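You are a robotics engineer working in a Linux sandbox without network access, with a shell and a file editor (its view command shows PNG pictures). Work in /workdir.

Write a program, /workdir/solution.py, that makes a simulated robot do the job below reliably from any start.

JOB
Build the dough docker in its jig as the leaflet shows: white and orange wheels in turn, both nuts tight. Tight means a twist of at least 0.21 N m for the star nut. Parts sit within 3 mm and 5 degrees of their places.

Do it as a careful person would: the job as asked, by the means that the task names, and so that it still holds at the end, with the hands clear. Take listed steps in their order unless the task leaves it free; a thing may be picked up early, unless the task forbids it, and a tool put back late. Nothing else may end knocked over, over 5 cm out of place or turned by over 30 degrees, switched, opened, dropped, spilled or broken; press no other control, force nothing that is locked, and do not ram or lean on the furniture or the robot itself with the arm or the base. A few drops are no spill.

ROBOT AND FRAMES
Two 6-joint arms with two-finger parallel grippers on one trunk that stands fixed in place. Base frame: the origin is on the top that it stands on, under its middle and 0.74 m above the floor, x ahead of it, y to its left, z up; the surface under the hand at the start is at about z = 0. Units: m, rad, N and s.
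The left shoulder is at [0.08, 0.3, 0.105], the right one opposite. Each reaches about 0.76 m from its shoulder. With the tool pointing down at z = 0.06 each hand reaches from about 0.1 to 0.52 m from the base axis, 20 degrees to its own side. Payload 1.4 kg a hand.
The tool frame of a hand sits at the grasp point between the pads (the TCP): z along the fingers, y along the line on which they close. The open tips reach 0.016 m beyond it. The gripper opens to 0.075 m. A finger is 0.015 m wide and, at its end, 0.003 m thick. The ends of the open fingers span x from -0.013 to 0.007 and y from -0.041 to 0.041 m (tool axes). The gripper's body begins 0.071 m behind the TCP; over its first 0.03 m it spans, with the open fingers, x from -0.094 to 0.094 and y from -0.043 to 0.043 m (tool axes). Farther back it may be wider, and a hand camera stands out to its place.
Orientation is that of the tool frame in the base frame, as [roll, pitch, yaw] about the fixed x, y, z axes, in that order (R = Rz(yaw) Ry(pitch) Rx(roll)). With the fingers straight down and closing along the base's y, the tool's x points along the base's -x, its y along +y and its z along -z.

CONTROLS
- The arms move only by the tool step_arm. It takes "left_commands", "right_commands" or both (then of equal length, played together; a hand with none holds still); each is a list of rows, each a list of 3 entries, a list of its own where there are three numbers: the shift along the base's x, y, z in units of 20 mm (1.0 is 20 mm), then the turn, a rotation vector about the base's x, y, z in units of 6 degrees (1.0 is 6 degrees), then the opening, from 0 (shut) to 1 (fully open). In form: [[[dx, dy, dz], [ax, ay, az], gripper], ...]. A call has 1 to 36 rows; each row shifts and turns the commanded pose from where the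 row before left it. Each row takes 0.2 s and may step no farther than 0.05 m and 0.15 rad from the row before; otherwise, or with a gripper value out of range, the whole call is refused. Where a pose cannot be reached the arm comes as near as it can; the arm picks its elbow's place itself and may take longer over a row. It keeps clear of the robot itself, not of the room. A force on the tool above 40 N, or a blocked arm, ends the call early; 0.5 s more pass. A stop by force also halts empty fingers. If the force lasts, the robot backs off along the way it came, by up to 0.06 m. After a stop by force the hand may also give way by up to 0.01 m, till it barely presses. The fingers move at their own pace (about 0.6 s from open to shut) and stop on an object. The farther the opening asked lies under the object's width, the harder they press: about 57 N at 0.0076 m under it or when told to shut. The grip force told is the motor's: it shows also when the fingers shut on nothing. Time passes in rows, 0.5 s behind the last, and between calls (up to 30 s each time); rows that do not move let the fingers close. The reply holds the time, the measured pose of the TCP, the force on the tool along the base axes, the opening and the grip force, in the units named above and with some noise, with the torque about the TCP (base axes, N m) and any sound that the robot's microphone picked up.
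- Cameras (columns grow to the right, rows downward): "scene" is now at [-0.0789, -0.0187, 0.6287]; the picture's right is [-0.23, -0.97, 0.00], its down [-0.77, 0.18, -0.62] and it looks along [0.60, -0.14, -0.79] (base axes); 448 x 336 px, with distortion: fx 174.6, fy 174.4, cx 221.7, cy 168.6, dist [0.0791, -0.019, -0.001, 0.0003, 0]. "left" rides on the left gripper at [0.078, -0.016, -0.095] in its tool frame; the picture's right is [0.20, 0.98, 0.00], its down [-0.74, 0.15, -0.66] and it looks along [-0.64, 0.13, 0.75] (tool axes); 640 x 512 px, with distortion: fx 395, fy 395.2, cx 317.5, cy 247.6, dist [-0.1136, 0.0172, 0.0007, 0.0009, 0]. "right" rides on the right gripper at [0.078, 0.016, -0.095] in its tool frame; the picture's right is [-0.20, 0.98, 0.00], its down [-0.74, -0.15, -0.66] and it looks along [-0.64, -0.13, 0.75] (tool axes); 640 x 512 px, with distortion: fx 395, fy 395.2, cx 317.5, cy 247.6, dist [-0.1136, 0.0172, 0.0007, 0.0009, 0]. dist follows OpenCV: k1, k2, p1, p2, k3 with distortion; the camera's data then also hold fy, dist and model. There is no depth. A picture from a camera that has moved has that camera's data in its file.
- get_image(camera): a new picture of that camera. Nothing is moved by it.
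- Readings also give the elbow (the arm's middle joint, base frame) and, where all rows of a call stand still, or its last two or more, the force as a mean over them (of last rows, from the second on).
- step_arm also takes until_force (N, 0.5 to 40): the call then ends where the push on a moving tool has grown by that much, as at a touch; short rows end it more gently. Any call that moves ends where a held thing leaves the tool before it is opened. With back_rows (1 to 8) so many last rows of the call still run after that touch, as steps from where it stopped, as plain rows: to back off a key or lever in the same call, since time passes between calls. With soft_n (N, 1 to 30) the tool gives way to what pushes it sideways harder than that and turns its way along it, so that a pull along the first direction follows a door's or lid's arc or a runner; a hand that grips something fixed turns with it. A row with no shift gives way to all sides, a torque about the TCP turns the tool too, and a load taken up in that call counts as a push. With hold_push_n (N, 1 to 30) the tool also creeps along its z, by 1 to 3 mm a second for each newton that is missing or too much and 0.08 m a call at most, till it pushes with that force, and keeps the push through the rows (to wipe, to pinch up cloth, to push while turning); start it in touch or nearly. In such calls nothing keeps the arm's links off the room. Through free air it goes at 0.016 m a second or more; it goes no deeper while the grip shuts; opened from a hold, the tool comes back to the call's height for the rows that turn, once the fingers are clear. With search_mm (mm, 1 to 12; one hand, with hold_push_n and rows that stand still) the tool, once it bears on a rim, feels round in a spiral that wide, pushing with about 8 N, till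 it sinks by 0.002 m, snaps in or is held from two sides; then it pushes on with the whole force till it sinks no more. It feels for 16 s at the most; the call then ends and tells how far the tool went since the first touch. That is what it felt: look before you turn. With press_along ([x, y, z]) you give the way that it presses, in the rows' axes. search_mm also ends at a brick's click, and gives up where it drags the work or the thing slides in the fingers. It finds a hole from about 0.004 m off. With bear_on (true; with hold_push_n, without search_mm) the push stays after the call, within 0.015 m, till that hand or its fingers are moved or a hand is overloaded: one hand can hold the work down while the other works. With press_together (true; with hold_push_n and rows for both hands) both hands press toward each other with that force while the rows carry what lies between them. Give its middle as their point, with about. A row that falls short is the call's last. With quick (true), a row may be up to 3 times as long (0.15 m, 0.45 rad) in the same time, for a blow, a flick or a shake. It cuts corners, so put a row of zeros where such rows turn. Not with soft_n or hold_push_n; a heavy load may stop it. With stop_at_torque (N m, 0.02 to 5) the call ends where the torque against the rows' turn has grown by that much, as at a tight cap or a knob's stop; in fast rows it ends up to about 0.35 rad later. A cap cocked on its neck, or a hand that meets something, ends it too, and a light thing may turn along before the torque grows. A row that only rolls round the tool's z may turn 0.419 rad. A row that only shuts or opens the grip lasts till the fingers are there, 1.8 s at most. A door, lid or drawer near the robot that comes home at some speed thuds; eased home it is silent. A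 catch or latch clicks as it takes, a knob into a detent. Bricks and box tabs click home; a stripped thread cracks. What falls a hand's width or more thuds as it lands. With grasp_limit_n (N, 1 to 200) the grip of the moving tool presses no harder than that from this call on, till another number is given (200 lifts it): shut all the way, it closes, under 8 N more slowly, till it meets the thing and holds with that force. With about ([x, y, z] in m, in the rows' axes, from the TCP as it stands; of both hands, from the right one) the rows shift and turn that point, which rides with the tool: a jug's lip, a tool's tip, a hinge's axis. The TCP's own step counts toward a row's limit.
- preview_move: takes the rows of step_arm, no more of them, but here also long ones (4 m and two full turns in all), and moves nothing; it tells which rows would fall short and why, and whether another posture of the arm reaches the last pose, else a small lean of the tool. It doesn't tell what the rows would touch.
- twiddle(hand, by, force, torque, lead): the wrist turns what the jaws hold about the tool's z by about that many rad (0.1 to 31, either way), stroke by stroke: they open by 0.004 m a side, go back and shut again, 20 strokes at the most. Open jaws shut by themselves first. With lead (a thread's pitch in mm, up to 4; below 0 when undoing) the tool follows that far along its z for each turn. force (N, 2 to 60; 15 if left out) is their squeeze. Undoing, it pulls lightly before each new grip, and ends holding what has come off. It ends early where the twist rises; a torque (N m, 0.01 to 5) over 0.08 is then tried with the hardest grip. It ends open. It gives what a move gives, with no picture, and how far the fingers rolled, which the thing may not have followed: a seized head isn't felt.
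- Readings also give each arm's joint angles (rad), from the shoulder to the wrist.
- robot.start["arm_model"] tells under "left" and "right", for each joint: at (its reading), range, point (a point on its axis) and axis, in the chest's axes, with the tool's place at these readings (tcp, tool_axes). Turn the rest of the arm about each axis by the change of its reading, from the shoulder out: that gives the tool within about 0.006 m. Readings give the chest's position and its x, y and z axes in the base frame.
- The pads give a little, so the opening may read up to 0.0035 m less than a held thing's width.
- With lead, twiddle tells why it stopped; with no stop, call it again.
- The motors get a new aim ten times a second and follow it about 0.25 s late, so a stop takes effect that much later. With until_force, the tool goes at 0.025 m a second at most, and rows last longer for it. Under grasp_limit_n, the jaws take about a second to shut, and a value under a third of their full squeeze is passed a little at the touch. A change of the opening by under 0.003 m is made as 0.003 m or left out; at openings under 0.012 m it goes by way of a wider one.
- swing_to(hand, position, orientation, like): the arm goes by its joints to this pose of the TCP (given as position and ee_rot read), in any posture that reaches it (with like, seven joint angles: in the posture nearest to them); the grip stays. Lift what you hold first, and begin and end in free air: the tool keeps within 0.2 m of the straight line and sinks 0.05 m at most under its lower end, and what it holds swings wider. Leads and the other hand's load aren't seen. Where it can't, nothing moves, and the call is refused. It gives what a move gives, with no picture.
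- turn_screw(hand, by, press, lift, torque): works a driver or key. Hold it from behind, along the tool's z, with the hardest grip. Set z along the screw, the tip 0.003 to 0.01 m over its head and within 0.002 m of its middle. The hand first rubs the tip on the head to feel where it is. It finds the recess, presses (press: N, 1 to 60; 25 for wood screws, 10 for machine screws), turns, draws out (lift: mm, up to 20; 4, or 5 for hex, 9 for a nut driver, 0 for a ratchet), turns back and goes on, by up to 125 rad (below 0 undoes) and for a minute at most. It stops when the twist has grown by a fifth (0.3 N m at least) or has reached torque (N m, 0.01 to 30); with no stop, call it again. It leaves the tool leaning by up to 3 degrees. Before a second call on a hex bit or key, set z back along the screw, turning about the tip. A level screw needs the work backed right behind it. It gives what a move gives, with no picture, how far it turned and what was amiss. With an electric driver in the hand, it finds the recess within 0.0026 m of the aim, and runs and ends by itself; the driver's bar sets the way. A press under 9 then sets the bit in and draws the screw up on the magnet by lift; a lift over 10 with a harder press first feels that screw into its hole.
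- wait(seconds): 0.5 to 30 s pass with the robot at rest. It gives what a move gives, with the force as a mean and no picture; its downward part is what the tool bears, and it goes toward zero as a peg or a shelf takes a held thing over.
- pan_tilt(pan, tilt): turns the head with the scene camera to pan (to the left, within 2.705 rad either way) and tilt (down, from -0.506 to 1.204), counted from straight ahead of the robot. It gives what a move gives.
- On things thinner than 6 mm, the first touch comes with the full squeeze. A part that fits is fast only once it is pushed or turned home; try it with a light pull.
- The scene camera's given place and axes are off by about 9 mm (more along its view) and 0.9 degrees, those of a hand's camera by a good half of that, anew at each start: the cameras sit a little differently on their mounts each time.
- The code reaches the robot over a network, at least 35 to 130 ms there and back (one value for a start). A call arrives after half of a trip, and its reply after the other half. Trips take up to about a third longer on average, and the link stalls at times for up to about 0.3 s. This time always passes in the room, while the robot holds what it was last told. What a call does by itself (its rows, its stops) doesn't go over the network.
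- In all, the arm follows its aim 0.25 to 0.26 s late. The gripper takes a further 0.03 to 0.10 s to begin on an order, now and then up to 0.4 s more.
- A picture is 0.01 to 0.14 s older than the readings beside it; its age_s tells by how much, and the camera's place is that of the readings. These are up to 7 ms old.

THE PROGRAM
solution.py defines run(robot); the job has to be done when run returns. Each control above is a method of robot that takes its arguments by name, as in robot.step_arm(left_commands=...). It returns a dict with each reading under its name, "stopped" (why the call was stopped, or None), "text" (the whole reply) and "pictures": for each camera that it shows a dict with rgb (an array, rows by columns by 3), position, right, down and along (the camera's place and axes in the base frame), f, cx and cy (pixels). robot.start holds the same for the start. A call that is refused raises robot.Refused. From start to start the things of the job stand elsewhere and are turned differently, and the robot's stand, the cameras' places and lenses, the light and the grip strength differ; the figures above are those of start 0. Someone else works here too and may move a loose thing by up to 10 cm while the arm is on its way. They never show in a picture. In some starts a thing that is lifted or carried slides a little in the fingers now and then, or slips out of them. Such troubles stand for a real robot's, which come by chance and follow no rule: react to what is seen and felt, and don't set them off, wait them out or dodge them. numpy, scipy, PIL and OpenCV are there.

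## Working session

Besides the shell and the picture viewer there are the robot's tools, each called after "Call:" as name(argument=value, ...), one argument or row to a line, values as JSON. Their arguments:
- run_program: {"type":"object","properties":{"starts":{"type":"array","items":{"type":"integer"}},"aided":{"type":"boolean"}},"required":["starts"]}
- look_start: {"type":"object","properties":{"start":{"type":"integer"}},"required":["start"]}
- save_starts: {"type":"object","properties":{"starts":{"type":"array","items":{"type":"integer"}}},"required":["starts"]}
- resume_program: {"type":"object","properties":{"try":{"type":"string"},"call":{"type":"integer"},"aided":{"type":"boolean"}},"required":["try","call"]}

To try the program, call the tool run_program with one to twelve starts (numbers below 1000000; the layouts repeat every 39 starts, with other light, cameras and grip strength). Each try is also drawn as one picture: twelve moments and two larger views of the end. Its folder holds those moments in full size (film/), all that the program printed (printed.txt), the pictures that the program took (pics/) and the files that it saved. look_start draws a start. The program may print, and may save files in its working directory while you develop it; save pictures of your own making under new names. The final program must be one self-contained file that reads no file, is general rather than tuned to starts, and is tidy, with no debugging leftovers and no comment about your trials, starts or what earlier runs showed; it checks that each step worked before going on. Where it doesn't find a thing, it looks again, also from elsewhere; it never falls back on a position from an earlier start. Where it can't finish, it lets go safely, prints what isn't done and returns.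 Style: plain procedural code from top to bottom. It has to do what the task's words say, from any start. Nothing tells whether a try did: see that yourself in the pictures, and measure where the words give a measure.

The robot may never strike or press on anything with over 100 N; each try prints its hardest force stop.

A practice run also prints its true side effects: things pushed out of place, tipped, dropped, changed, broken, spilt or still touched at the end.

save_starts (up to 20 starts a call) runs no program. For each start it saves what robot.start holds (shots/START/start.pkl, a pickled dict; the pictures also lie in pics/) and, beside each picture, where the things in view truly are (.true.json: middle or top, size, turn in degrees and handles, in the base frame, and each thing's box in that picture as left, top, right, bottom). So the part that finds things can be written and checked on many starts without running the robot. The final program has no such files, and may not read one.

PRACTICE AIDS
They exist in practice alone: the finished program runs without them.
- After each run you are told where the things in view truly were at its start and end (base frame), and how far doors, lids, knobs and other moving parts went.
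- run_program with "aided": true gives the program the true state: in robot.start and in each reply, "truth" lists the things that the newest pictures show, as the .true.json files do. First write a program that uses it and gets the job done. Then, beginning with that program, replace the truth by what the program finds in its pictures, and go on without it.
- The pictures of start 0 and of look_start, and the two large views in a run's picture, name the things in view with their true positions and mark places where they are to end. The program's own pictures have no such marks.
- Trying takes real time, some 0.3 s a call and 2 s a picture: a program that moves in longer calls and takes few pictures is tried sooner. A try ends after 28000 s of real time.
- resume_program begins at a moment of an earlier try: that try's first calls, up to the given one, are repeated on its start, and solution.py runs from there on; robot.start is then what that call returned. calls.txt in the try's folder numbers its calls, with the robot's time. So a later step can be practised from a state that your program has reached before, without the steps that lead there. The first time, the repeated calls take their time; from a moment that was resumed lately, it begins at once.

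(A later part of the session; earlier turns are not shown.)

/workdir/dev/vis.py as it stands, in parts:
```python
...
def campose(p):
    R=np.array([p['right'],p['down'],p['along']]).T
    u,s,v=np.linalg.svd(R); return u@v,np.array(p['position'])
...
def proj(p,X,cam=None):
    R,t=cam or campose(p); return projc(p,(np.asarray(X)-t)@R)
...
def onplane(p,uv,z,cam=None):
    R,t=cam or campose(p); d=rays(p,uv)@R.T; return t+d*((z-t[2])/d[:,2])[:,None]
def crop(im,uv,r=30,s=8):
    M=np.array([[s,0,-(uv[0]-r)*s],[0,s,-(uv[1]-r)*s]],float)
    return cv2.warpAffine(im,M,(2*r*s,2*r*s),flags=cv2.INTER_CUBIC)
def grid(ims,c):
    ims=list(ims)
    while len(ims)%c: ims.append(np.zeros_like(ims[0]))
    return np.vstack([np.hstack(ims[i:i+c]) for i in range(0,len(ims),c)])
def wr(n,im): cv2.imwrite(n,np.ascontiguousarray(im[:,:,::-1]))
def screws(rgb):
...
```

View /workdir/dev/m.png

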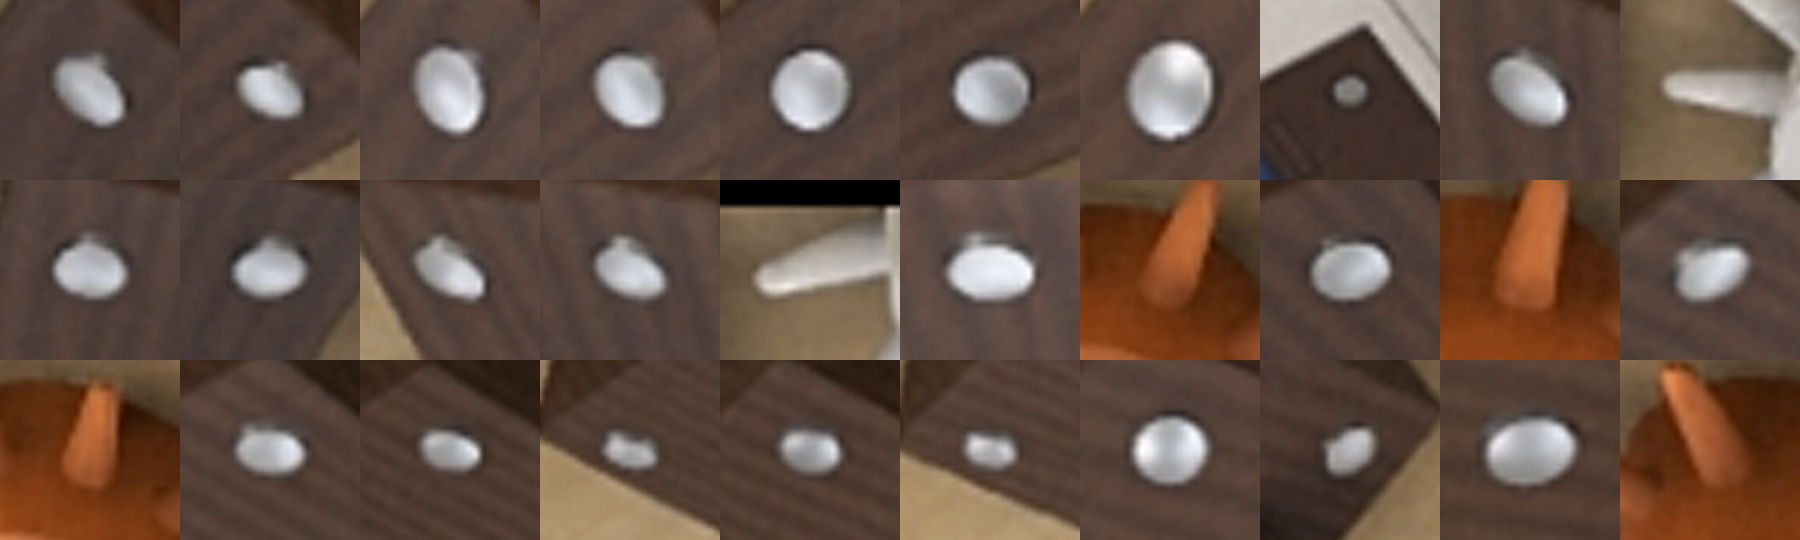

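```bash
cd /workdir; cat > dev/ba2.py <<'E'
import sys; sys.path.insert(0,'dev')
from vis import *; from kin import *
from scipy.optimize import least_squares
np.set_printoptions(precision=3,suppress=True,linewidth=200)
D=pickle.load(open('runs/007_start3/log.pkl','rb')); L=D['log'][:24]; m=D['model']['left']
L6=pickle.load(open('runs/006_start3/log.pkl','rb'))[:9]
def rpy(r): return Rot.from_euler('xyz', r).as_matrix()
obs=[]
J0=np.array([[0.283,-0.02],[0.283,0.055],[0.452,-0.02],[0.452,0.055]])
for l in L+L6:
    r=l['read']; q=np.array(r['left_joint angles'])[IDX]; P,R=fk(m,q); Pr,Rr=np.array(r['left_position']),rpy(r['left_ee_rot'])
    p=l['pic']; Rc,tc=campose(p)
    q2,_,_=ik(m,Pr,Rr,q)
    #print((P-Pr)*1000,np.degrees(Rot.from_matrix(R@Rr.T).as_rotvec()),(tc-Pr)@Rr*1000,np.degrees(Rot.from_matrix(Rr.T@Rc).as_rotvec()))
    s=screws(p['rgb']); X=onplane(p,s[:,:2],0.016)[:,:2]
    ids=[];uv=[]
    for k in range(4):
        d=np.linalg.norm(X-J0[k],axis=1); c=[i for i in np.argsort(-s[:,2]) if d[i]<0.04]
        if c: ids.append(k); uv.append(s[c[0],:2])
    qc=ik(m,*l['cmd']['left'],q)[0] if 'cmd' in l else None
    obs.append(dict(q=q2,qc=qc,ids=ids,uv=np.array(uv),p=p,Rm=Rr.T@Rc,tm=(tc-Pr)@Rr,Pr=Pr,Rr=Rr))
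    if len(obs)<5: print((P-Pr)*1000,np.degrees(Rot.from_matrix(R@Rr.T).as_rotvec()),obs[-1]['tm'],q2-q,np.degrees(q2-qc))
pickle.dump(obs,open('dev/obs1.pkl','wb'))
def grav(q):
    P,R,pts,axs=fk(m,q,True)
    ms=[(1,1.2,(pts[1]+pts[2])/2),(2,1.0,(pts[2]+pts[3])/2),(3,0.45,(pts[3]+pts[4])/2),(4,0.4,(pts[4]+pts[5])/2),(5,0.7,P-R[:,2]*0.1)]
    return np.array([sum(axs[j]@np.cross(c-pts[j],[0,0,-9.81*w]) for k,w,c in ms if k>=j) for j in range(6)])
for o in obs: o['g']=grav(o['q'])
def res(x,use):
    off,fl,cam,jg,bl,sc=x[:6],x[6:12],x[12:18],x[18:24],x[24:30],x[30:36]; out=[]
    c,s=np.cos(jg[2]),np.sin(jg[2])
    Jp=np.array([[-1,-1],[-1,1],[1,-1],[1,1]])*jg[4:6]/2@np.array([[c,s],[-s,c]])+jg[:2]; Jp=np.c_[Jp,np.ones(4)*jg[3]]
    for o in obs:
        P,R=fk(m,o['q']+off+fl*o['g']+bl*np.tanh(o['g']/0.05)+sc*(o['q']-[0,0.3,1.3,1,1.57,0]))
        Rc=R@o['Rm']@Rot.from_rotvec(cam[3:]).as_matrix(); tc=P+R@(o['tm']+cam[:3])
        out.append((proj(o['p'],Jp[o['ids']],(Rc,tc))-o['uv']).ravel())
    w=np.r_[np.ones(6)/0.05,np.ones(6)/(0.02 if 'f' in use else 1e-6),np.ones(3)/0.005,np.ones(3)/0.02,np.zeros(6),np.ones(6)/(0.02 if 'b' in use else 1e-6),np.ones(6)/(0.02 if 's' in use else 1e-6)]
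    return np.r_[np.concatenate(out),x*w]
if __name__=='__main__':
  for use in ('','f','fb','fs','fbs'):
    x=np.zeros(36); x[18:24]=[0.367,0.017,0,0.016,0.17,0.075]
    r=least_squares(res,x,args=(use,),loss='soft_l1',x_scale=0.01); x=r.x; e=r.fun[:-36]
    print(use,'rms',e.std(),'med',np.median(abs(e)),'\n off',np.degrees(x[:6]),'\n flex deg/Nm',np.degrees(x[6:12]),'\n cam',x[12:15]*1000,np.degrees(x[15:18]),'\n jig',x[18:24]*1000,'\n bl',np.degrees(x[24:30]),'\n sc',x[30:])
  print(np.round(e,1))
E
python3 dev/ba2.py
```

```text
[0.055 0.069 0.105] [ 0.035 -0.045 -0.049] [ 0.078 -0.016 -0.095] [-0.     0.     0.    -0.    -0.001  0.001] [-0.573 -0.824  1.186 -1.306 -1.225 -1.379]
[0.113 0.223 0.29 ] [-0.021 -0.031  0.007] [ 0.078 -0.016 -0.095] [ 0.001  0.001  0.    -0.     0.     0.001] [ 0.515  0.893 -1.43   1.749  1.112  0.795]
[-0.082 -0.179  0.425] [-0.032 -0.007  0.023] [ 0.078 -0.016 -0.094] [-0.001 -0.     0.002 -0.001 -0.    -0.001] [ 0.471 -0.986  1.584 -1.595  0.961  0.88 ]
[-0.088 -0.03   0.192] [-0.065 -0.007  0.043] [ 0.078 -0.016 -0.094] [ 0.     0.001 -0.001  0.001  0.001 -0.001] [ 0.365 -1.021 -0.649  1.17   0.997  1.096]
 rms 4.078815342663371 med 0.717376445537969 
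 off [-0.     0.417 -0.282  1.166  2.637  0.112] 
 flex deg/Nm [ 0.  0.  0.  0. -0.  0.] 
 cam [ 0.971  2.036 -5.266] [-0.412  0.008 -0.172] 
 jig [372.39   36.641  13.95   19.    170.449  72.193] 
 bl [-0.  0. -0.  0. -0.  0.] 
 sc [-0.  0. -0. -0.  0.  0.]
f rms 3.9400360647276136 med 0.6131188228601729 
 off [-0.    -0.694  1.917  0.425  2.613 -0.072] 
 flex deg/Nm [ 0.     0.074 -0.202  0.298 -0.386 -0.143] 
 cam [-0.48   2.396 -7.25 ] [-0.178 -0.028 -0.308] 
 jig [370.819  37.595  11.713  19.502 170.195  71.97 ] 
 bl [ 0. -0.  0.  0.  0. -0.] 
 sc [-0.  0.  0.  0. -0.  0.]
fb rms 3.938778828740309 med 0.6199786654394188 
 off [ 0.    -0.407  1.877  0.055  2.589 -0.135] 
 flex deg/Nm [-0.     0.057 -0.222  0.318 -0.757  0.39 ] 
 cam [-0.239  2.304 -6.707] [-0.19  -0.012 -0.357] 
 jig [371.757  36.566  11.315  17.653 170.584  72.045] 
 bl [ 0.    -0.065  0.257  0.095  0.075 -0.063] 
 sc [-0.  0.  0.  0. -0.  0.]
fs rms 3.8560488025926007 med 0.5709987639314242 
 off [ 0.    -0.86   0.991  1.691  2.61  -0.075] 
 flex deg/Nm [ 0.     0.156 -0.357  0.285 -0.688  0.327] 
 cam [ 0.249  2.207 -5.18 ] [-0.157 -0.013 -0.267] 
 jig [372.134  35.505   9.173  19.69  171.829  72.691] 
 bl [ 0. -0.  0.  0.  0. -0.] 
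 sc [ 0.003 -0.003  0.012 -0.003 -0.01   0.002]
fbs rms 3.847448331591325 med 0.5988085951787099 
 off [ 0.    -0.683  1.273  1.068  2.58  -0.126] 
 flex deg/Nm [ 0.     0.176 -0.449  0.463 -0.852  0.286] 
 cam [ 0.928  2.054 -4.245] [-0.111  0.011 -0.313] 
 jig [373.993  33.329   8.015  16.026 173.016  73.084] 
 bl [-0.    -0.107  0.189  0.139  0.049 -0.002] 
 sc [ 0.004 -0.005  0.016  0.    -0.009  0.001]
[ -0.6  -0.4  -0.7  -0.   -1.2   1.3   9.1  -0.6   0.9  -0.4  -0.1  -0.4  -0.6   0.2  14.9   4.2   0.2  -0.2  -0.4  -0.3  -0.4   0.2  -0.6   0.5   0.    1.   -1.    0.7   5.3 -16.5  -1.   -0.2   0.4
   0.2  -0.2   0.4  -0.5   0.7  -0.8   1.    1.3   0.2   0.9   0.5  -8.9  -9.7  12.3 -24.6  -2.2  -0.7  -2.2   0.   -8.2  -6.3  10.9  -4.1   1.2   0.8   0.8   1.2   1.1   2.3   5.9 -18.5  -0.5  -2.3
  -0.4  -1.8  -0.7  -0.9  -0.4   0.    0.5   0.8   0.7   1.7  -0.1  -0.8  -0.1  -0.4  -0.6  -0.   -0.3   0.5  -0.    0.1   0.   -0.2  -0.4   0.3  -0.2   0.5   1.8  -0.2   1.9  -0.3   1.8  -0.5   1.9
  -0.2  -0.1  -0.2   0.2  -0.1   0.1  -0.   -1.   -1.3  -1.6  -0.7  -1.9   0.1  -1.9   0.6   0.    0.3  -0.6   0.8   0.2   0.7   0.8   0.8  -3.2   1.1  -3.4   2.3  -2.8   2.2  -2.2   3.2   1.3  -0.9
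   0.9  -0.4   1.4   0.1   1.6   0.2  -0.3   0.1  -0.6   0.3   0.    0.4  -0.7   0.8  -0.1  -1.1  -0.1  -0.6   0.3  -0.5   1.   -0.   -0.3  -0.7  -0.5  -0.1   0.5  -0.6  -0.9   0.4  -0.3   0.3   0.
   0.1  -1.4   1.2  -0.4   0.1  -0.5   0.6   0.6   0.1   0.7   0.1   0.5  -0.4   0.8  -0.1  -0.    1.2   0.2   0.2   0.3   0.2  -2.2  -0.8  -1.8   0.4   0.1   0.2  -0.2  -1.8  -1.8  -1.6   2.2   1.6
   1.5   1.5   2.6   1.8   1.4  -0.5  -0.2  -0.4   0.8  -0.5   3.3  -3.1  -0.2  -1.9  -3.9  -0.6 -11.5 -12.2   8.  -24.7  -0.4   4.8   1.1   0.2   0.9   0.5   0.1  -0.1   0.3   0.4]
```

```bash
cd /workdir; cat > dev/ba3.py <<'E'
import sys; sys.path.insert(0,'dev')
from ba2 import *
def jigpts(jg):
    c,s=np.cos(jg[2]),np.sin(jg[2])
    Jp=np.array([[-1,-1],[-1,1],[1,-1],[1,1]])*jg[4:6]/2@np.array([[c,s],[-s,c]])+jg[:2]; return np.c_[Jp,np.ones(4)*jg[3]]
def camof(x,o):
    off,fl,cam,jg,bl,sc=x[:6],x[6:12],x[12:18],x[18:24],x[24:30],x[30:36]
    P,R=fk(m,o['q']+off+fl*o['g']+bl*np.tanh(o['g']/0.05)+sc*(o['q']-[0,0.3,1.3,1,1.57,0]))
    return R@o['Rm']@Rot.from_rotvec(cam[3:]).as_matrix(), P+R@(o['tm']+cam[:3])
x=np.zeros(36); x[18:24]=[0.367,0.017,0,0.016,0.17,0.075]
x=least_squares(res,x,args=('f',),loss='cauchy',x_scale=0.01,f_scale=2).x
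for o in obs:
    u=proj(o['p'],jigpts(x[18:24]),camof(x,o)); s=screws(o['p']['rgb'])[:,:2]
    d=np.linalg.norm(u[:,None]-s[None],axis=2); o['ids']=[k for k in range(4) if d[k].min()<6]; o['uv']=s[d.argmin(1)[o['ids']]]
for use in ('','f','fb','fs'):
    x=least_squares(res,x*np.r_[np.ones(6),np.zeros(6),np.ones(12),np.zeros(12)],args=(use,),loss='soft_l1',x_scale=0.01).x; e=res(x,use)[:-36]
    print(use,'rms',e.std(),'med',np.median(abs(e)),'\n off',np.degrees(x[:6]),'\n flex deg/Nm',np.degrees(x[6:12]),'\n cam',x[12:15]*1000,np.degrees(x[15:18]),'\n jig',x[18:24]*1000,'\n bl',np.degrees(x[24:30]),'\n sc',x[30:])
    if use=='f': xf=x
x=xf
for o in obs:
    e=proj(o['p'],jigpts(x[18:24])[o['ids']],camof(x,o))-o['uv']
    print(e.mean(0).round(1),e.std(0).round(1),len(e),o['g'].round(2),None if o['qc'] is None else np.degrees(o['q']-o['qc']).round(1))
# rectified views
jg=x[18:24]; c,s=np.cos(jg[2]),np.sin(jg[2]); ims=[]
U,V=np.meshgrid(np.arange(-0.11,0.11,0.00025),np.arange(-0.06,0.06,0.00025))
for k in (15,29,28,21):
    o=obs[k]
    Jp=jigpts(jg)[o['ids']]
    def f(d):
        R,t=camof(x,o); return np.r_[(proj(o['p'],Jp,(R@Rot.from_rotvec(d[:3]).as_matrix(),t+d[3:]))-o['uv']).ravel(),d*[50,50,50,200,200,200]]
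    d=least_squares(f,np.zeros(6)).x; R,t=camof(x,o); cam=(R@Rot.from_rotvec(d[:3]).as_matrix(),t+d[3:])
    X=np.stack([jg[0]+c*U-s*V,jg[1]+s*U+c*V,U*0+jg[3]-0.001],-1); uv=proj(o['p'],X,cam).astype(np.float32)
    im=cv2.remap(o['p']['rgb'],uv[...,0],uv[...,1],cv2.INTER_CUBIC); im=np.clip(im*1.6,0,255).astype(np.uint8)
    for a in range(0,880,40): im[:8 if a!=440 else 20,a]=(255,255,0); im[238:243,a]=(255,255,0)
    for a in range(0,480,40): im[a,:8]=(255,255,0)
    ims.append(im)
wr('dev/m.png',grid(ims,2))
pickle.dump((obs,x,[camof(x,o) for o in obs]),open('dev/obs2.pkl','wb'))
E
python3 dev/ba3.py | tail -n +5
```

```text
 rms 1.315498974238991 med 0.6048056173436578 
 off [-0.     0.417 -0.37   1.254  2.666  0.098] 
 flex deg/Nm [ 0.  0.  0.  0. -0.  0.] 
 cam [ 1.306  2.001 -5.289] [-0.46  -0.009 -0.212] 
 jig [372.392  36.717  14.87   19.246 170.369  72.407] 
 bl [ 0.  0. -0.  0. -0.  0.] 
 sc [-0.  0. -0. -0.  0.  0.]
f rms 1.1829879712249294 med 0.4998022548260721 
 off [-0.    -0.469  1.18   0.813  2.663 -0.076] 
 flex deg/Nm [-0.     0.061 -0.139  0.142 -0.485  0.261] 
 cam [ 0.177  2.316 -7.257] [-0.348 -0.05  -0.341] 
 jig [370.946  37.722  12.632  20.71  170.099  72.168] 
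 bl [-0. -0.  0.  0.  0. -0.] 
 sc [-0.  0.  0.  0. -0. -0.]
fb rms 1.127871905960418 med 0.5025014445991118 
 off [ 0.    -0.171  1.252  0.442  2.644 -0.146] 
 flex deg/Nm [ 0.     0.042 -0.168  0.127 -0.939  0.401] 
 cam [ 0.436  2.273 -6.94 ] [-0.384 -0.04  -0.416] 
 jig [371.876  36.72   12.354  18.971 170.473  72.238] 
 bl [-0.    -0.027  0.186  0.108  0.08   0.003] 
 sc [-0.  0.  0.  0. -0.  0.]
fs rms 1.187431138086566 med 0.46357533528850325 
 off [-0.    -0.169  0.928  0.379  2.666 -0.084] 
 flex deg/Nm [-0.     0.045 -0.088  0.309 -0.216  0.181] 
 cam [ 0.666  2.327 -7.656] [-0.249 -0.046 -0.329] 
 jig [371.652  36.807  11.871  18.731 170.794  72.468] 
 bl [-0. -0.  0.  0.  0. -0.] 
 sc [0.001 0.006 0.005 0.007 0.003 0.   ]
[-0.   0.4] [0.1 0.2] 3 [ 0.    4.31  5.6   0.53  0.07 -0.08] [-0.6 -0.8  1.2 -1.3 -1.2 -1.4]
[ 0. -0.] [0.3 0.3] 4 [ 0.    2.52  5.94  0.89  0.19 -0.15] [ 0.5  0.9 -1.4  1.7  1.1  0.8]
[-0.5 -0.1] [0.2 0.3] 4 [ 0.    5.24  5.89  0.93  0.22 -0.16] [ 0.5 -1.   1.6 -1.6  1.   0.9]
[-0.3 -0.2] [0.1 0.2] 4 [ 0.    5.81  5.55  0.48  0.43 -0.15] [ 0.4 -1.  -0.6  1.2  1.   1.1]
[-0.   0.4] [0.1 0.2] 4 [ 0.    3.09  5.41  0.41  0.11 -0.03] [-0.4  0.8 -1.1 -1.3 -1.3 -1. ]
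[1.2 0.2] [0.2 0.2] 4 [ 0.    6.46  5.43  0.45  0.08 -0.03] [-0.4 -1.1  1.5  0.6 -1.1  0.6]
[-2.3 -0.5] [0.4 0.4] 4 [ 0.    1.04  5.41  0.51 -0.01 -0.02] [ 0.2  0.3 -0.9 -1.4 -1.1  0.4]
[1.5 0.4] [0.2 0.1] 4 [ 0.    3.99  5.32  0.24 -0.12  0.05] [-0.7 -0.7  1.2  1.1 -1.1  0.5]
[-0.7 -1.1] [0.3 0.6] 4 [ 0.    3.26  5.56  0.54 -0.01  0.01] [0.3 0.6 0.8 1.1 0.7 0.6]
[0.8 0.2] [0.3 0.3] 4 [ 0.    3.37  5.29  0.22 -0.22  0.13] [-0.5 -0.4 -1.3 -1.2 -1.  -1.2]
[-0.8 -0.4] [0.2 0.2] 4 [ 0.    0.57  5.55  0.68 -0.07  0.04] [ 0.6  0.5 -1.2  1.6  1.2  0.9]
[ 0.2 -0.1] [0.1 0.3] 4 [ 0.    0.85  5.39  0.49  0.06 -0.03] [ 0.4 -0.2  0.9 -1.1  1.1  0.9]
[ 2.7 -0.5] [0.1 0.2] 4 [ 0.    0.69  5.21  0.64  0.05 -0.  ] [-0.5  0.1  1.1 -1.3  0.8  0.7]
[-0.1 -0.2] [0.  0.1] 3 [ 0.    5.57  5.07  0.14 -0.2   0.08] [-0.5 -0.6  0.6 -0.8 -1.2 -0.9]
[-1.7  0. ] [0.3 0.5] 4 [ 0.    2.77  5.81  0.74 -0.12  0.08] [ 0.5  1.  -1.3  1.6  1.1  0.8]
[-0.   1.4] [0.3 0.2] 4 [ 0.    7.02  5.04 -0.03 -0.21  0.05] [-0.5 -0.7  0.7 -0.7 -1.1 -0.9]
[-3.   1.3] [0.3 0.4] 4 [ 0.    4.48  5.45  0.41 -0.33  0.17] [ 0.4  0.8 -0.9  1.6 -1.  -0.8]
[ 1.1 -0.4] [0.2 0.3] 4 [ 0.    1.53  5.44  0.48 -0.24  0.12] [-0.9  0.5 -1.4 -0.9  0.6  0.4]
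[-0.3  0.7] [0.3 0.1] 4 [ 0.    2.57  5.24  0.5  -0.21  0.1 ] [ 0.2 -0.5  0.9 -1.1  0.8  0.6]
[ 0.1 -0.7] [0.3 0.2] 4 [ 0.    2.25  5.33  0.37 -0.31  0.16] [-0.5 -0.3 -1.4  1.6 -1.  -1.1]
[0.1 0.1] [0.5 0.4] 4 [ 0.    2.92  5.35  0.61 -0.17  0.08] [ 0.3 -0.3  0.7 -1.   1.1  0.9]
[-0.2  0.3] [0.5 0.8] 3 [0.   4.7  5.41 0.38 0.03 0.03] [ 0.3 -0.3  0.8 -0.9  0.9  0.7]
[0. 0.] [0.4 0.1] 4 [ 0.    1.65  5.22  0.29 -0.38  0.13] [-0.5 -0.6 -1.  -1.2 -1.3 -1.1]
[0.2 0.5] [0.3 0.7] 3 [ 0.    1.43  5.98  0.92 -0.12  0.15] [ 0.5 -0.2 -1.4  1.7  1.   0.7]
[0.4 0.4] [0.2 0.1] 2 [ 0.    7.67  5.28  0.31  0.01 -0.  ] None
[-1.4 -0.2] [0.5 0.4] 2 [ 0.    9.62  5.24  0.3   0.17 -0.05] None
[-0.8 -1.6] [0.8 0.9] 3 [ 0.    9.78  5.22  0.22 -0.18  0.04] None
[2.2 2.5] [0.7 0.8] 3 [ 0.   10.2   5.   -0.06 -0.02  0.01] None
[ 0.6 -0.7] [0.4 0.3] 2 [ 0.   10.05  4.97 -0.09  0.25  0.01] None
[ 1.7 -1.6] [1.6 0.4] 3 [ 0.   10.34  4.98 -0.09 -0.23 -0.02] None
[-3.7 -0.6] [0.2 0.1] 2 [ 0.    7.52  4.83 -0.15 -0.   -0.  ] None
[0.2 5.6] [0. 0.] 1 [ 0.    9.81  5.02 -0.05  0.    0.  ] None
[0.5 0.2] [0.2 0.3] 4 [0.   6.56 5.25 0.18 0.   0.  ] None
```

View /workdir/dev/m.png

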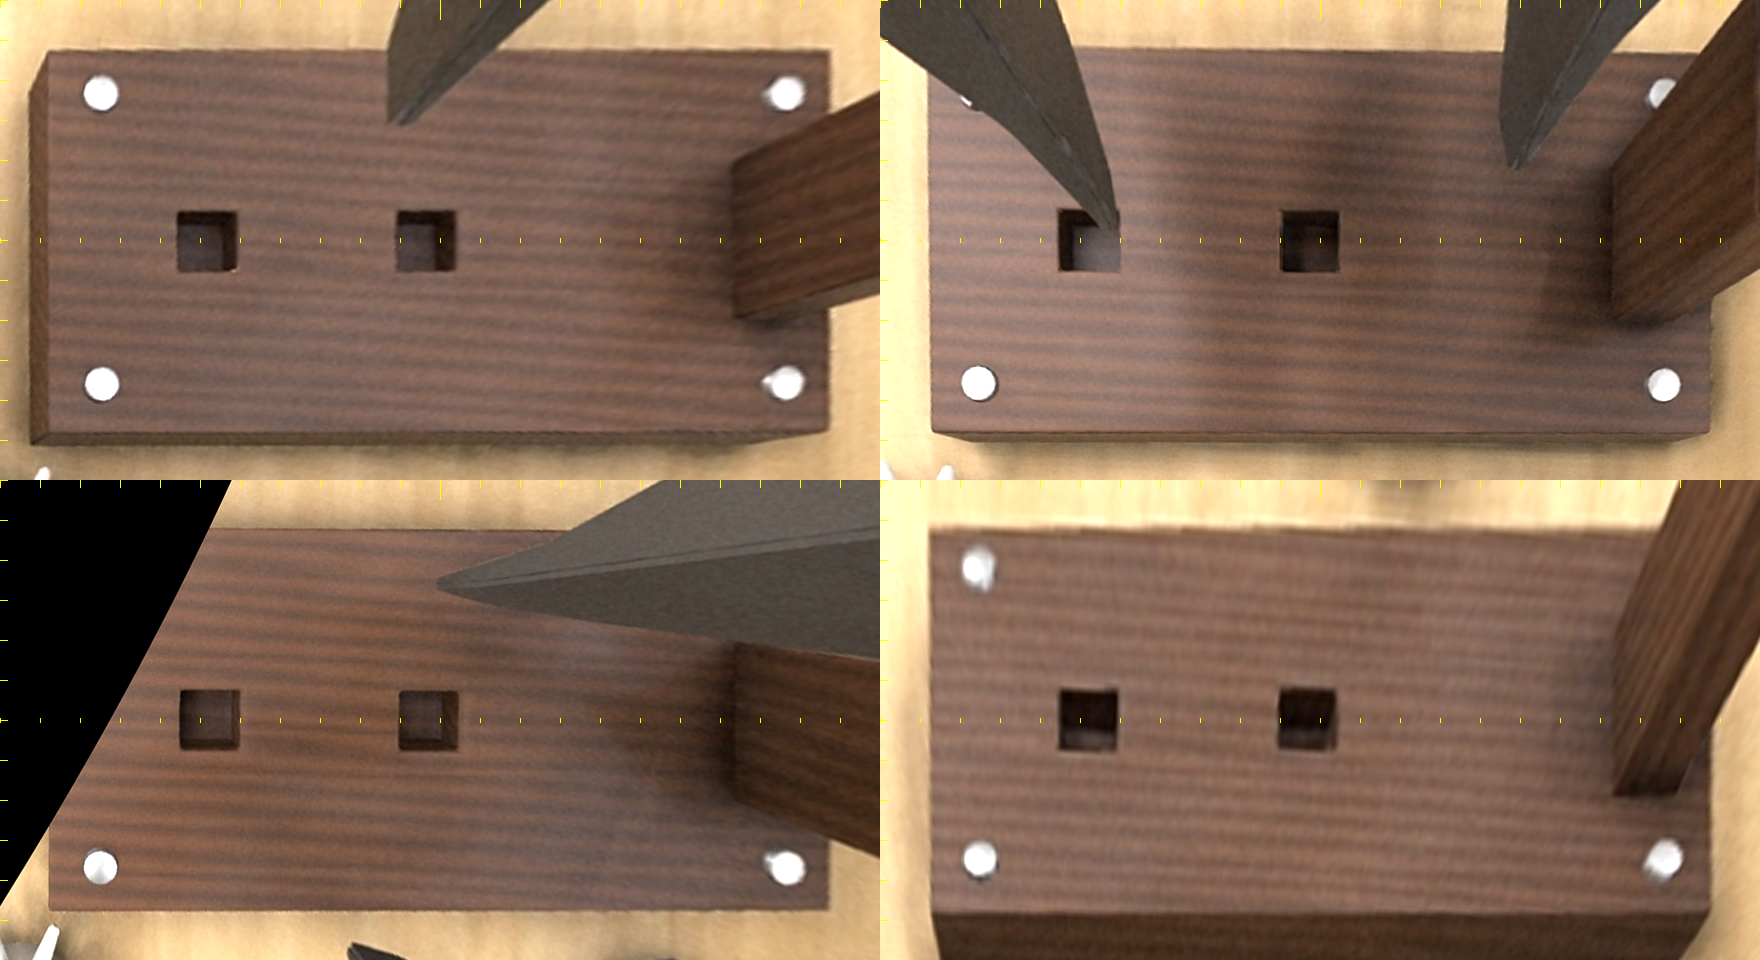

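```bash
cd /workdir; cat > dev/ba4.py <<'E'
import sys; sys.path.insert(0,'dev')
from vis import *; from kin import *
from scipy.optimize import least_squares
np.set_printoptions(precision=3,suppress=True,linewidth=200)
obs,x0,_=pickle.load(open('dev/obs2.pkl','rb')); obs=obs[:24]
m=pickle.load(open('runs/007_start3/log.pkl','rb'))['model']['left']
def jigpts(jg):
    c,s=np.cos(jg[2]),np.sin(jg[2])
    Jp=np.array([[-1,-1],[-1,1],[1,-1],[1,1]])*jg[4:6]/2@np.array([[c,s],[-s,c]])+jg[:2]; return np.c_[Jp,np.ones(4)*jg[3]]
def res(x,use):
    off,fl,cam,jg,bl,hy=x[:6],x[6:12],x[12:18],x[18:24],x[24:30],x[30:36]; out=[]
    for o in obs:
        P,R=fk(m,o['q']+off+fl*o['g']+bl*np.tanh(o['g']/0.05)+hy*np.sign(o['q']-o['qc']))
        Rc=R@o['Rm']@Rot.from_rotvec(cam[3:]).as_matrix(); tc=P+R@(o['tm']+cam[:3])
        out.append((proj(o['p'],jigpts(jg)[o['ids']],(Rc,tc))-o['uv']).ravel())
    w=np.r_[np.ones(6)/0.1,np.ones(6)/(0.01 if 'f' in use else 1e-6),np.ones(3)/0.015,np.ones(3)/0.03,np.zeros(6),np.ones(6)/(0.02 if 'b' in use else 1e-6),np.ones(6)/(0.02 if 'h' in use else 1e-6)]
    return np.r_[np.concatenate(out),x*w]
for use in ('','h','fh','bh','fbh'):
    x=least_squares(res,x0*np.r_[np.ones(6),np.zeros(6),np.ones(12),np.zeros(12)],args=(use,),x_scale=0.01).x; e=res(x,use)[:-36]
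    print(use,'rms',e.std(),'med',np.median(abs(e)),'\n off',np.degrees(x[:6]),'\n flex deg/Nm',np.degrees(x[6:12]),'\n cam',x[12:15]*1000,np.degrees(x[15:18]),'\n jig',x[18:24]*1000,'\n bl',np.degrees(x[24:30]),'\n hy',np.degrees(x[30:]))
print(e.round(1))
E
python3 dev/ba4.py
```

```text
 rms 0.8398214916401613 med 0.4966671771656195 
 off [ 0.    -0.093  0.573  0.538  2.696  0.117] 
 flex deg/Nm [-0.  0. -0. -0. -0.  0.] 
 cam [ 0.388  0.908 -7.586] [-0.134  0.183 -0.142] 
 jig [373.239  36.82   18.265  16.847 171.631  72.862] 
 bl [-0. -0.  0.  0.  0. -0.] 
 hy [0. 0. 0. 0. 0. 0.]
h rms 0.4693953579051556 med 0.33518568981966723 
 off [-0.     0.241 -0.332  1.172  2.708  0.073] 
 flex deg/Nm [-0.  0.  0.  0. -0.  0.] 
 cam [ 0.435  1.985 -6.248] [-0.248 -0.04  -0.12 ] 
 jig [373.248  36.139  15.235  19.739 170.778  72.511] 
 bl [-0.  0. -0.  0. -0.  0.] 
 hy [0.166 0.035 0.021 0.059 0.078 0.128]
fh rms 0.42361364757420966 med 0.28289145850816055 
 off [ 0.    -0.318 -0.2    1.268  2.715  0.018] 
 flex deg/Nm [ 0.     0.049  0.02  -0.056 -0.237  0.017] 
 cam [-0.605  2.255 -7.383] [-0.19  -0.072 -0.163] 
 jig [371.601  37.451  14.271  22.26  170.083  72.167] 
 bl [ 0. -0. -0.  0.  0. -0.] 
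 hy [0.167 0.051 0.026 0.054 0.083 0.141]
bh rms 0.4247631854716019 med 0.28719916589948724 
 off [ 0.     0.383 -0.277  0.877  2.695  0.079] 
 flex deg/Nm [-0.  0.  0.  0. -0.  0.] 
 cam [ 0.978  1.585 -5.892] [-0.341 -0.004 -0.159] 
 jig [373.646  35.565  15.893  18.506 171.003  72.602] 
 bl [ 0.     0.015 -0.011  0.161 -0.015  0.03 ] 
 hy [0.168 0.039 0.025 0.049 0.083 0.075]
fbh rms 0.39883086566816084 med 0.26105478303851015 
 off [ 0.    -0.066 -0.232  1.037  2.701  0.009] 
 flex deg/Nm [ 0.     0.039  0.02  -0.036 -0.226  0.079] 
 cam [ 0.054  1.916 -6.664] [-0.263 -0.028 -0.206] 
 jig [372.275  36.733  15.     20.587 170.34   72.305] 
 bl [-0.    -0.003 -0.009  0.122  0.013  0.001] 
 hy [0.167 0.051 0.027 0.047 0.09  0.099]
[ 0.2 -0.6  0.5 -0.2 -0.1  0.4  0.4 -0.1  0.3  0.2 -0.2  0.4 -0.1  0.8  0.2  0.1  0.2  0.3  0.   0.3  0.3  0.7 -0.4  0.1 -0.4 -0.2 -0.  -0.1  0.4 -0.2 -0.5 -0.3 -0.  -0.3 -0.6  0.  -0.3  0.  -0.2
 -0.6 -0.2 -0.3 -0.3  0.2  0.3  0.3 -0.5 -0.2 -0.2  0.1 -0.8  0.4 -0.   0.7  0.1  0.1  0.4  0.2  0.   0.6  0.7  0.6 -0.1 -0.5  0.2 -0.2 -0.4 -0.3  0.   0.3  0.2 -0.4  0.8  0.2  0.6  0.   1.1  0.2
 -0.1 -0.2 -0.1 -0.2 -0.6 -0.2 -0.2  0.   0.5  0.   0.3 -0.3  0.2  0.   0.4  0.1  0.3  0.   0.2  0.   0.2 -0.1  0.2  0.3 -0.4  0.4 -0.3  0.1 -0.5 -0.1  0.2 -0.5 -0.2 -0.1 -0.9 -0.  -0.5  0.3 -0.2
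 -0.1 -0.9  0.4 -0.6 -0.  -0.1 -0.1  0.2  0.  -0.1  0.5 -0.6 -0.   0.2  0.5 -0.3 -0.6 -0.5 -0.3 -0.6  0.1 -0.4  0.1 -0.   0.5 -0.5  0.3  0.4  0.  -0.4  0.1  0.1 -0.6  0.  -0.1 -0.1 -0.4  0.4 -0.1
  0.4 -0.6  0.  -0.3  1.2 -1.  -0.2 -0.3  0.8  0.2  0.7  0.2 -0.6  1.1 -0.2 -0.6 -0.2 -0.3  0.2 -0.3  0.4 -0.5  0.8 -0.7  0.7 -0.1 -0.1  0.4]
```

```bash
cd /workdir
python3 - <<'E'
import sys; sys.path.insert(0,'dev')
from vis import *
def c(run,n,uv,r,s):
    im=cv2.imread(f'runs/{run}/pics/{n}.png')[::-1,::-1,::-1].copy(); return np.clip(crop(im,uv,r,s)*1.2,0,255).astype(np.uint8)
ims=[c('006_start3','060_left',(338,435),80,3),c('006_start3','060_left',(68,385),80,3),c('006_start3','057_left',(280,192),40,6),c('006_start3','064_left',(312,338),120,2),
c('007_start3','078_right',(192,85),40,6),c('007_start3','078_right',(312,100),40,6),c('007_start3','078_right',(220,285),40,6),c('007_start3','069_left',(260,190),120,2)]
wr('dev/m.png',grid(ims,4))
E
```

```text
(no output)
```

View /workdir/dev/m.png

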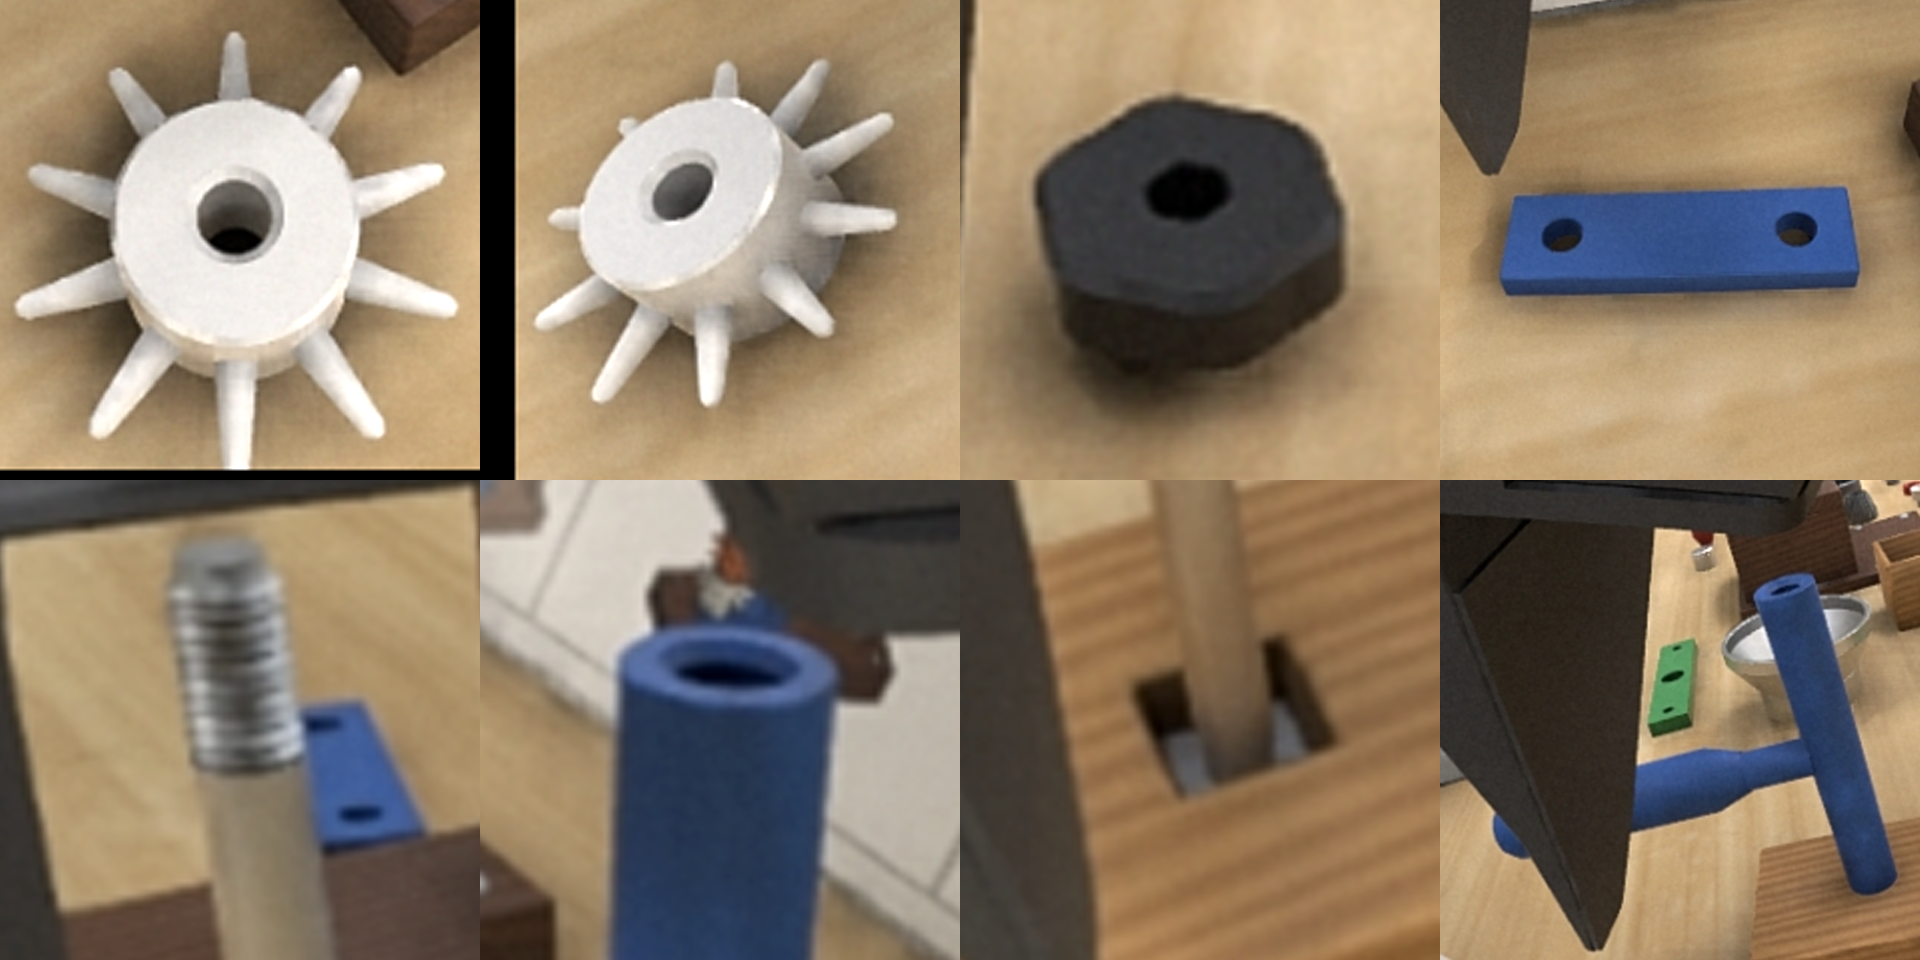

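```bash
cd /workdir; cat > dev/meas.py <<'E'
import sys; sys.path.insert(0,'dev')
from vis import *; from kin import *
from scipy.optimize import least_squares
np.set_printoptions(precision=2,suppress=True,linewidth=200)
obs,x0,cams=pickle.load(open('dev/obs2.pkl','rb'))
m=pickle.load(open('runs/007_start3/log.pkl','rb'))['model']['left']
truth=pickle.load(open('runs/007_start3/log.pkl','rb'))['log'][0]['truth']
def seg(a,b,n,trim=0.12):
    a,b=np.array(a,float),np.array(b,float); t=np.linspace(trim,1-trim,n)[:,None]; return np.c_[a+(b-a)*t,np.tile((b-a)/np.linalg.norm(b-a),(n,1))]
def circ(c,r,n):
    a=np.arange(n)*2*np.pi/n; return np.c_[c[0]+r*np.cos(a),c[1]+r*np.sin(a),np.full(n,c[2]),-np.sin(a),np.cos(a),0*a]
def rect(cx,cy,l,w,z,nl,nw,trim=0.12):
    P=[(cx-l/2,cy-w/2,z),(cx+l/2,cy-w/2,z),(cx+l/2,cy+w/2,z),(cx-l/2,cy+w/2,z)]
    return np.vstack([seg(P[i],P[(i+1)%4],(nl,nw)[i%2],trim) for i in range(4)])
def cone(a,b,r0,r1,eye,n):
    a,b=np.array(a,float),np.array(b,float); s=np.cross(b-a,eye-(a+b)/2); s/=np.linalg.norm(s)
    return np.vstack([seg(a+k*s*r0,b+k*s*r1,n,0) for k in(-1,1)])
G=dict(L=194,W=96,H=19,sx=85,sy=36,sr=4.2,sz=0.7,p1=-58,p2=-3,ps=15,f0=73.5,f1=89,fw=40,hub=15,bore=4.6,pr0=2.6,pr1=1.6,hp=27.5,hr=4.7,aL=82,aW=24,n0=14.9,n1=1.0,nh=4)
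def shape(k,g,eye):
    if k=='jig':
        E=[rect(0,0,g['L'],g['W'],g['H'],24,12,0.04),rect(g['p1'],0,g['ps'],g['ps'],g['H'],4,4,.2),rect(g['p2'],0,g['ps'],g['ps'],g['H'],4,4,.2)]
        E+=[circ((a*g['sx'],b*g['sy'],g['H']+g['sz']),g['sr'],10) for a in(-1,1) for b in(-1,1)]
        E+=[seg((g[f],b*g['fw']/2,30),(g[f],b*g['fw']/2,60),6) for f in('f0','f1') for b in(-1,1)]
    if k=='pin wheel':
        E=[circ((0,0,22),g['hub'],24),circ((0,0,21),g['bore'],12)]
        for i in range(10):
            d=np.array([np.cos(i*np.pi/5),np.sin(i*np.pi/5),0]); E.append(cone(d*19+[0,0,11],d*26+[0,0,11],g['pr0'],g['pr1'],eye,3))
    if k=='side arm':
        E=[rect(0,0,g['aL'],g['aW'],8,12,4),circ((g['hp'],0,8),g['hr'],12),circ((-g['hp'],0,8),g['hr'],12)]
    if k=='star nut':
        a=np.arange(36)*np.pi/18; r=g['n0']+g['n1']*np.cos(6*a); P=np.c_[r*np.cos(a),r*np.sin(a),0*a+16]; T=np.roll(P,-1,0)-np.roll(P,1,0)
        E=[np.c_[P,T/np.linalg.norm(T,axis=1)[:,None]],circ((0,0,16),g['nh'],12)]
    E=np.vstack(E); E[:,:3]/=1000; return E
def find(p,uv,n,r):
    F=p.setdefault('F',cv2.GaussianBlur(p['rgb'].astype(np.float32),(0,0),0.6))
    k=np.arange(-r,r+0.01,0.5); t=np.c_[-n[:,1],n[:,0]]; pr=0
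    for s in(-1,0,1):
        U=(uv[:,None]+k[None,:,None]*n[:,None]+s*t[:,None]).astype(np.float32); pr=pr+cv2.remap(F,U[...,0],U[...,1],cv2.INTER_LINEAR)/3
    d=np.linalg.norm(pr[:,2:]-pr[:,:-2],axis=2); k=k[1:-1]; i=np.clip(d.argmax(1),1,len(k)-2); j=np.arange(len(d))
    a,b,c=d[j,i-1],d[j,i],d[j,i+1]; ok=(b>=a)&(b>=c)&(b>6)
    return k[i]+0.5*np.clip(0.5*(a-c)/(a-2*b+c-1e-9),-1,1),ok
def fmask(p):
    rgb=cv2.GaussianBlur(p['rgb'],(0,0),1.5).astype(float); g=((rgb.max(2)<95)&(rgb[...,0]<1.22*rgb[...,1])&(rgb[...,2]<1.3*rgb[...,0])).astype(np.uint8)
    n,lab=cv2.connectedComponents(cv2.morphologyEx(g,cv2.MORPH_OPEN,np.ones((3,3)))); return cv2.dilate(np.isin(lab,[l for l in np.unique(lab[480:]) if l]).astype(np.uint8),np.ones((9,9)))
things=[('jig',[0.372,0.0,0.015])]+[(t['name'],[t['centre'][0],t['centre'][1],np.radians(t['yaw'])]) for t in truth if t['name'] in('pin wheel','side arm','star nut') and abs(t['centre'][1])<0.25]
def Rz(a): return Rot.from_rotvec([0,0,a]).as_matrix()
if __name__=='__main__':
    for k in (15,29,30,31):
        o=obs[k]; p=o['p']
        for n,ps in things[1:]:
            z={'pin wheel':22,'side arm':8,'star nut':16}[n]/1000
            u=proj(p,[[ps[0],ps[1],z]],cams[k])[0]
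            if 20<u[0]<620 and 20<u[1]<250: print(k,n,np.array(ps[:2])*1000,u)
    ims=[]
    for k in (15,30):
        im=obs[k]['p']['rgb'].copy()
        for n,ps in things[1:]:
            z={'pin wheel':22,'side arm':8,'star nut':16}[n]/1000
            cv2.circle(im,tuple(proj(obs[k]['p'],[[ps[0],ps[1],z]],cams[k])[0].astype(int)),3,(255,0,255),-1)
        ims.append(im)
    wr('dev/m.png',grid(ims,2))
E
python3 dev/meas.py
```

```text
15 side arm [448. 145.] [611.75  30.67]
15 pin wheel [202.  -3.] [173.94 202.57]
30 pin wheel [348. 201.] [563.1  158.66]
30 pin wheel [266. 112.] [288.21  99.47]
31 side arm [448. 145.] [309.59 189.83]
```

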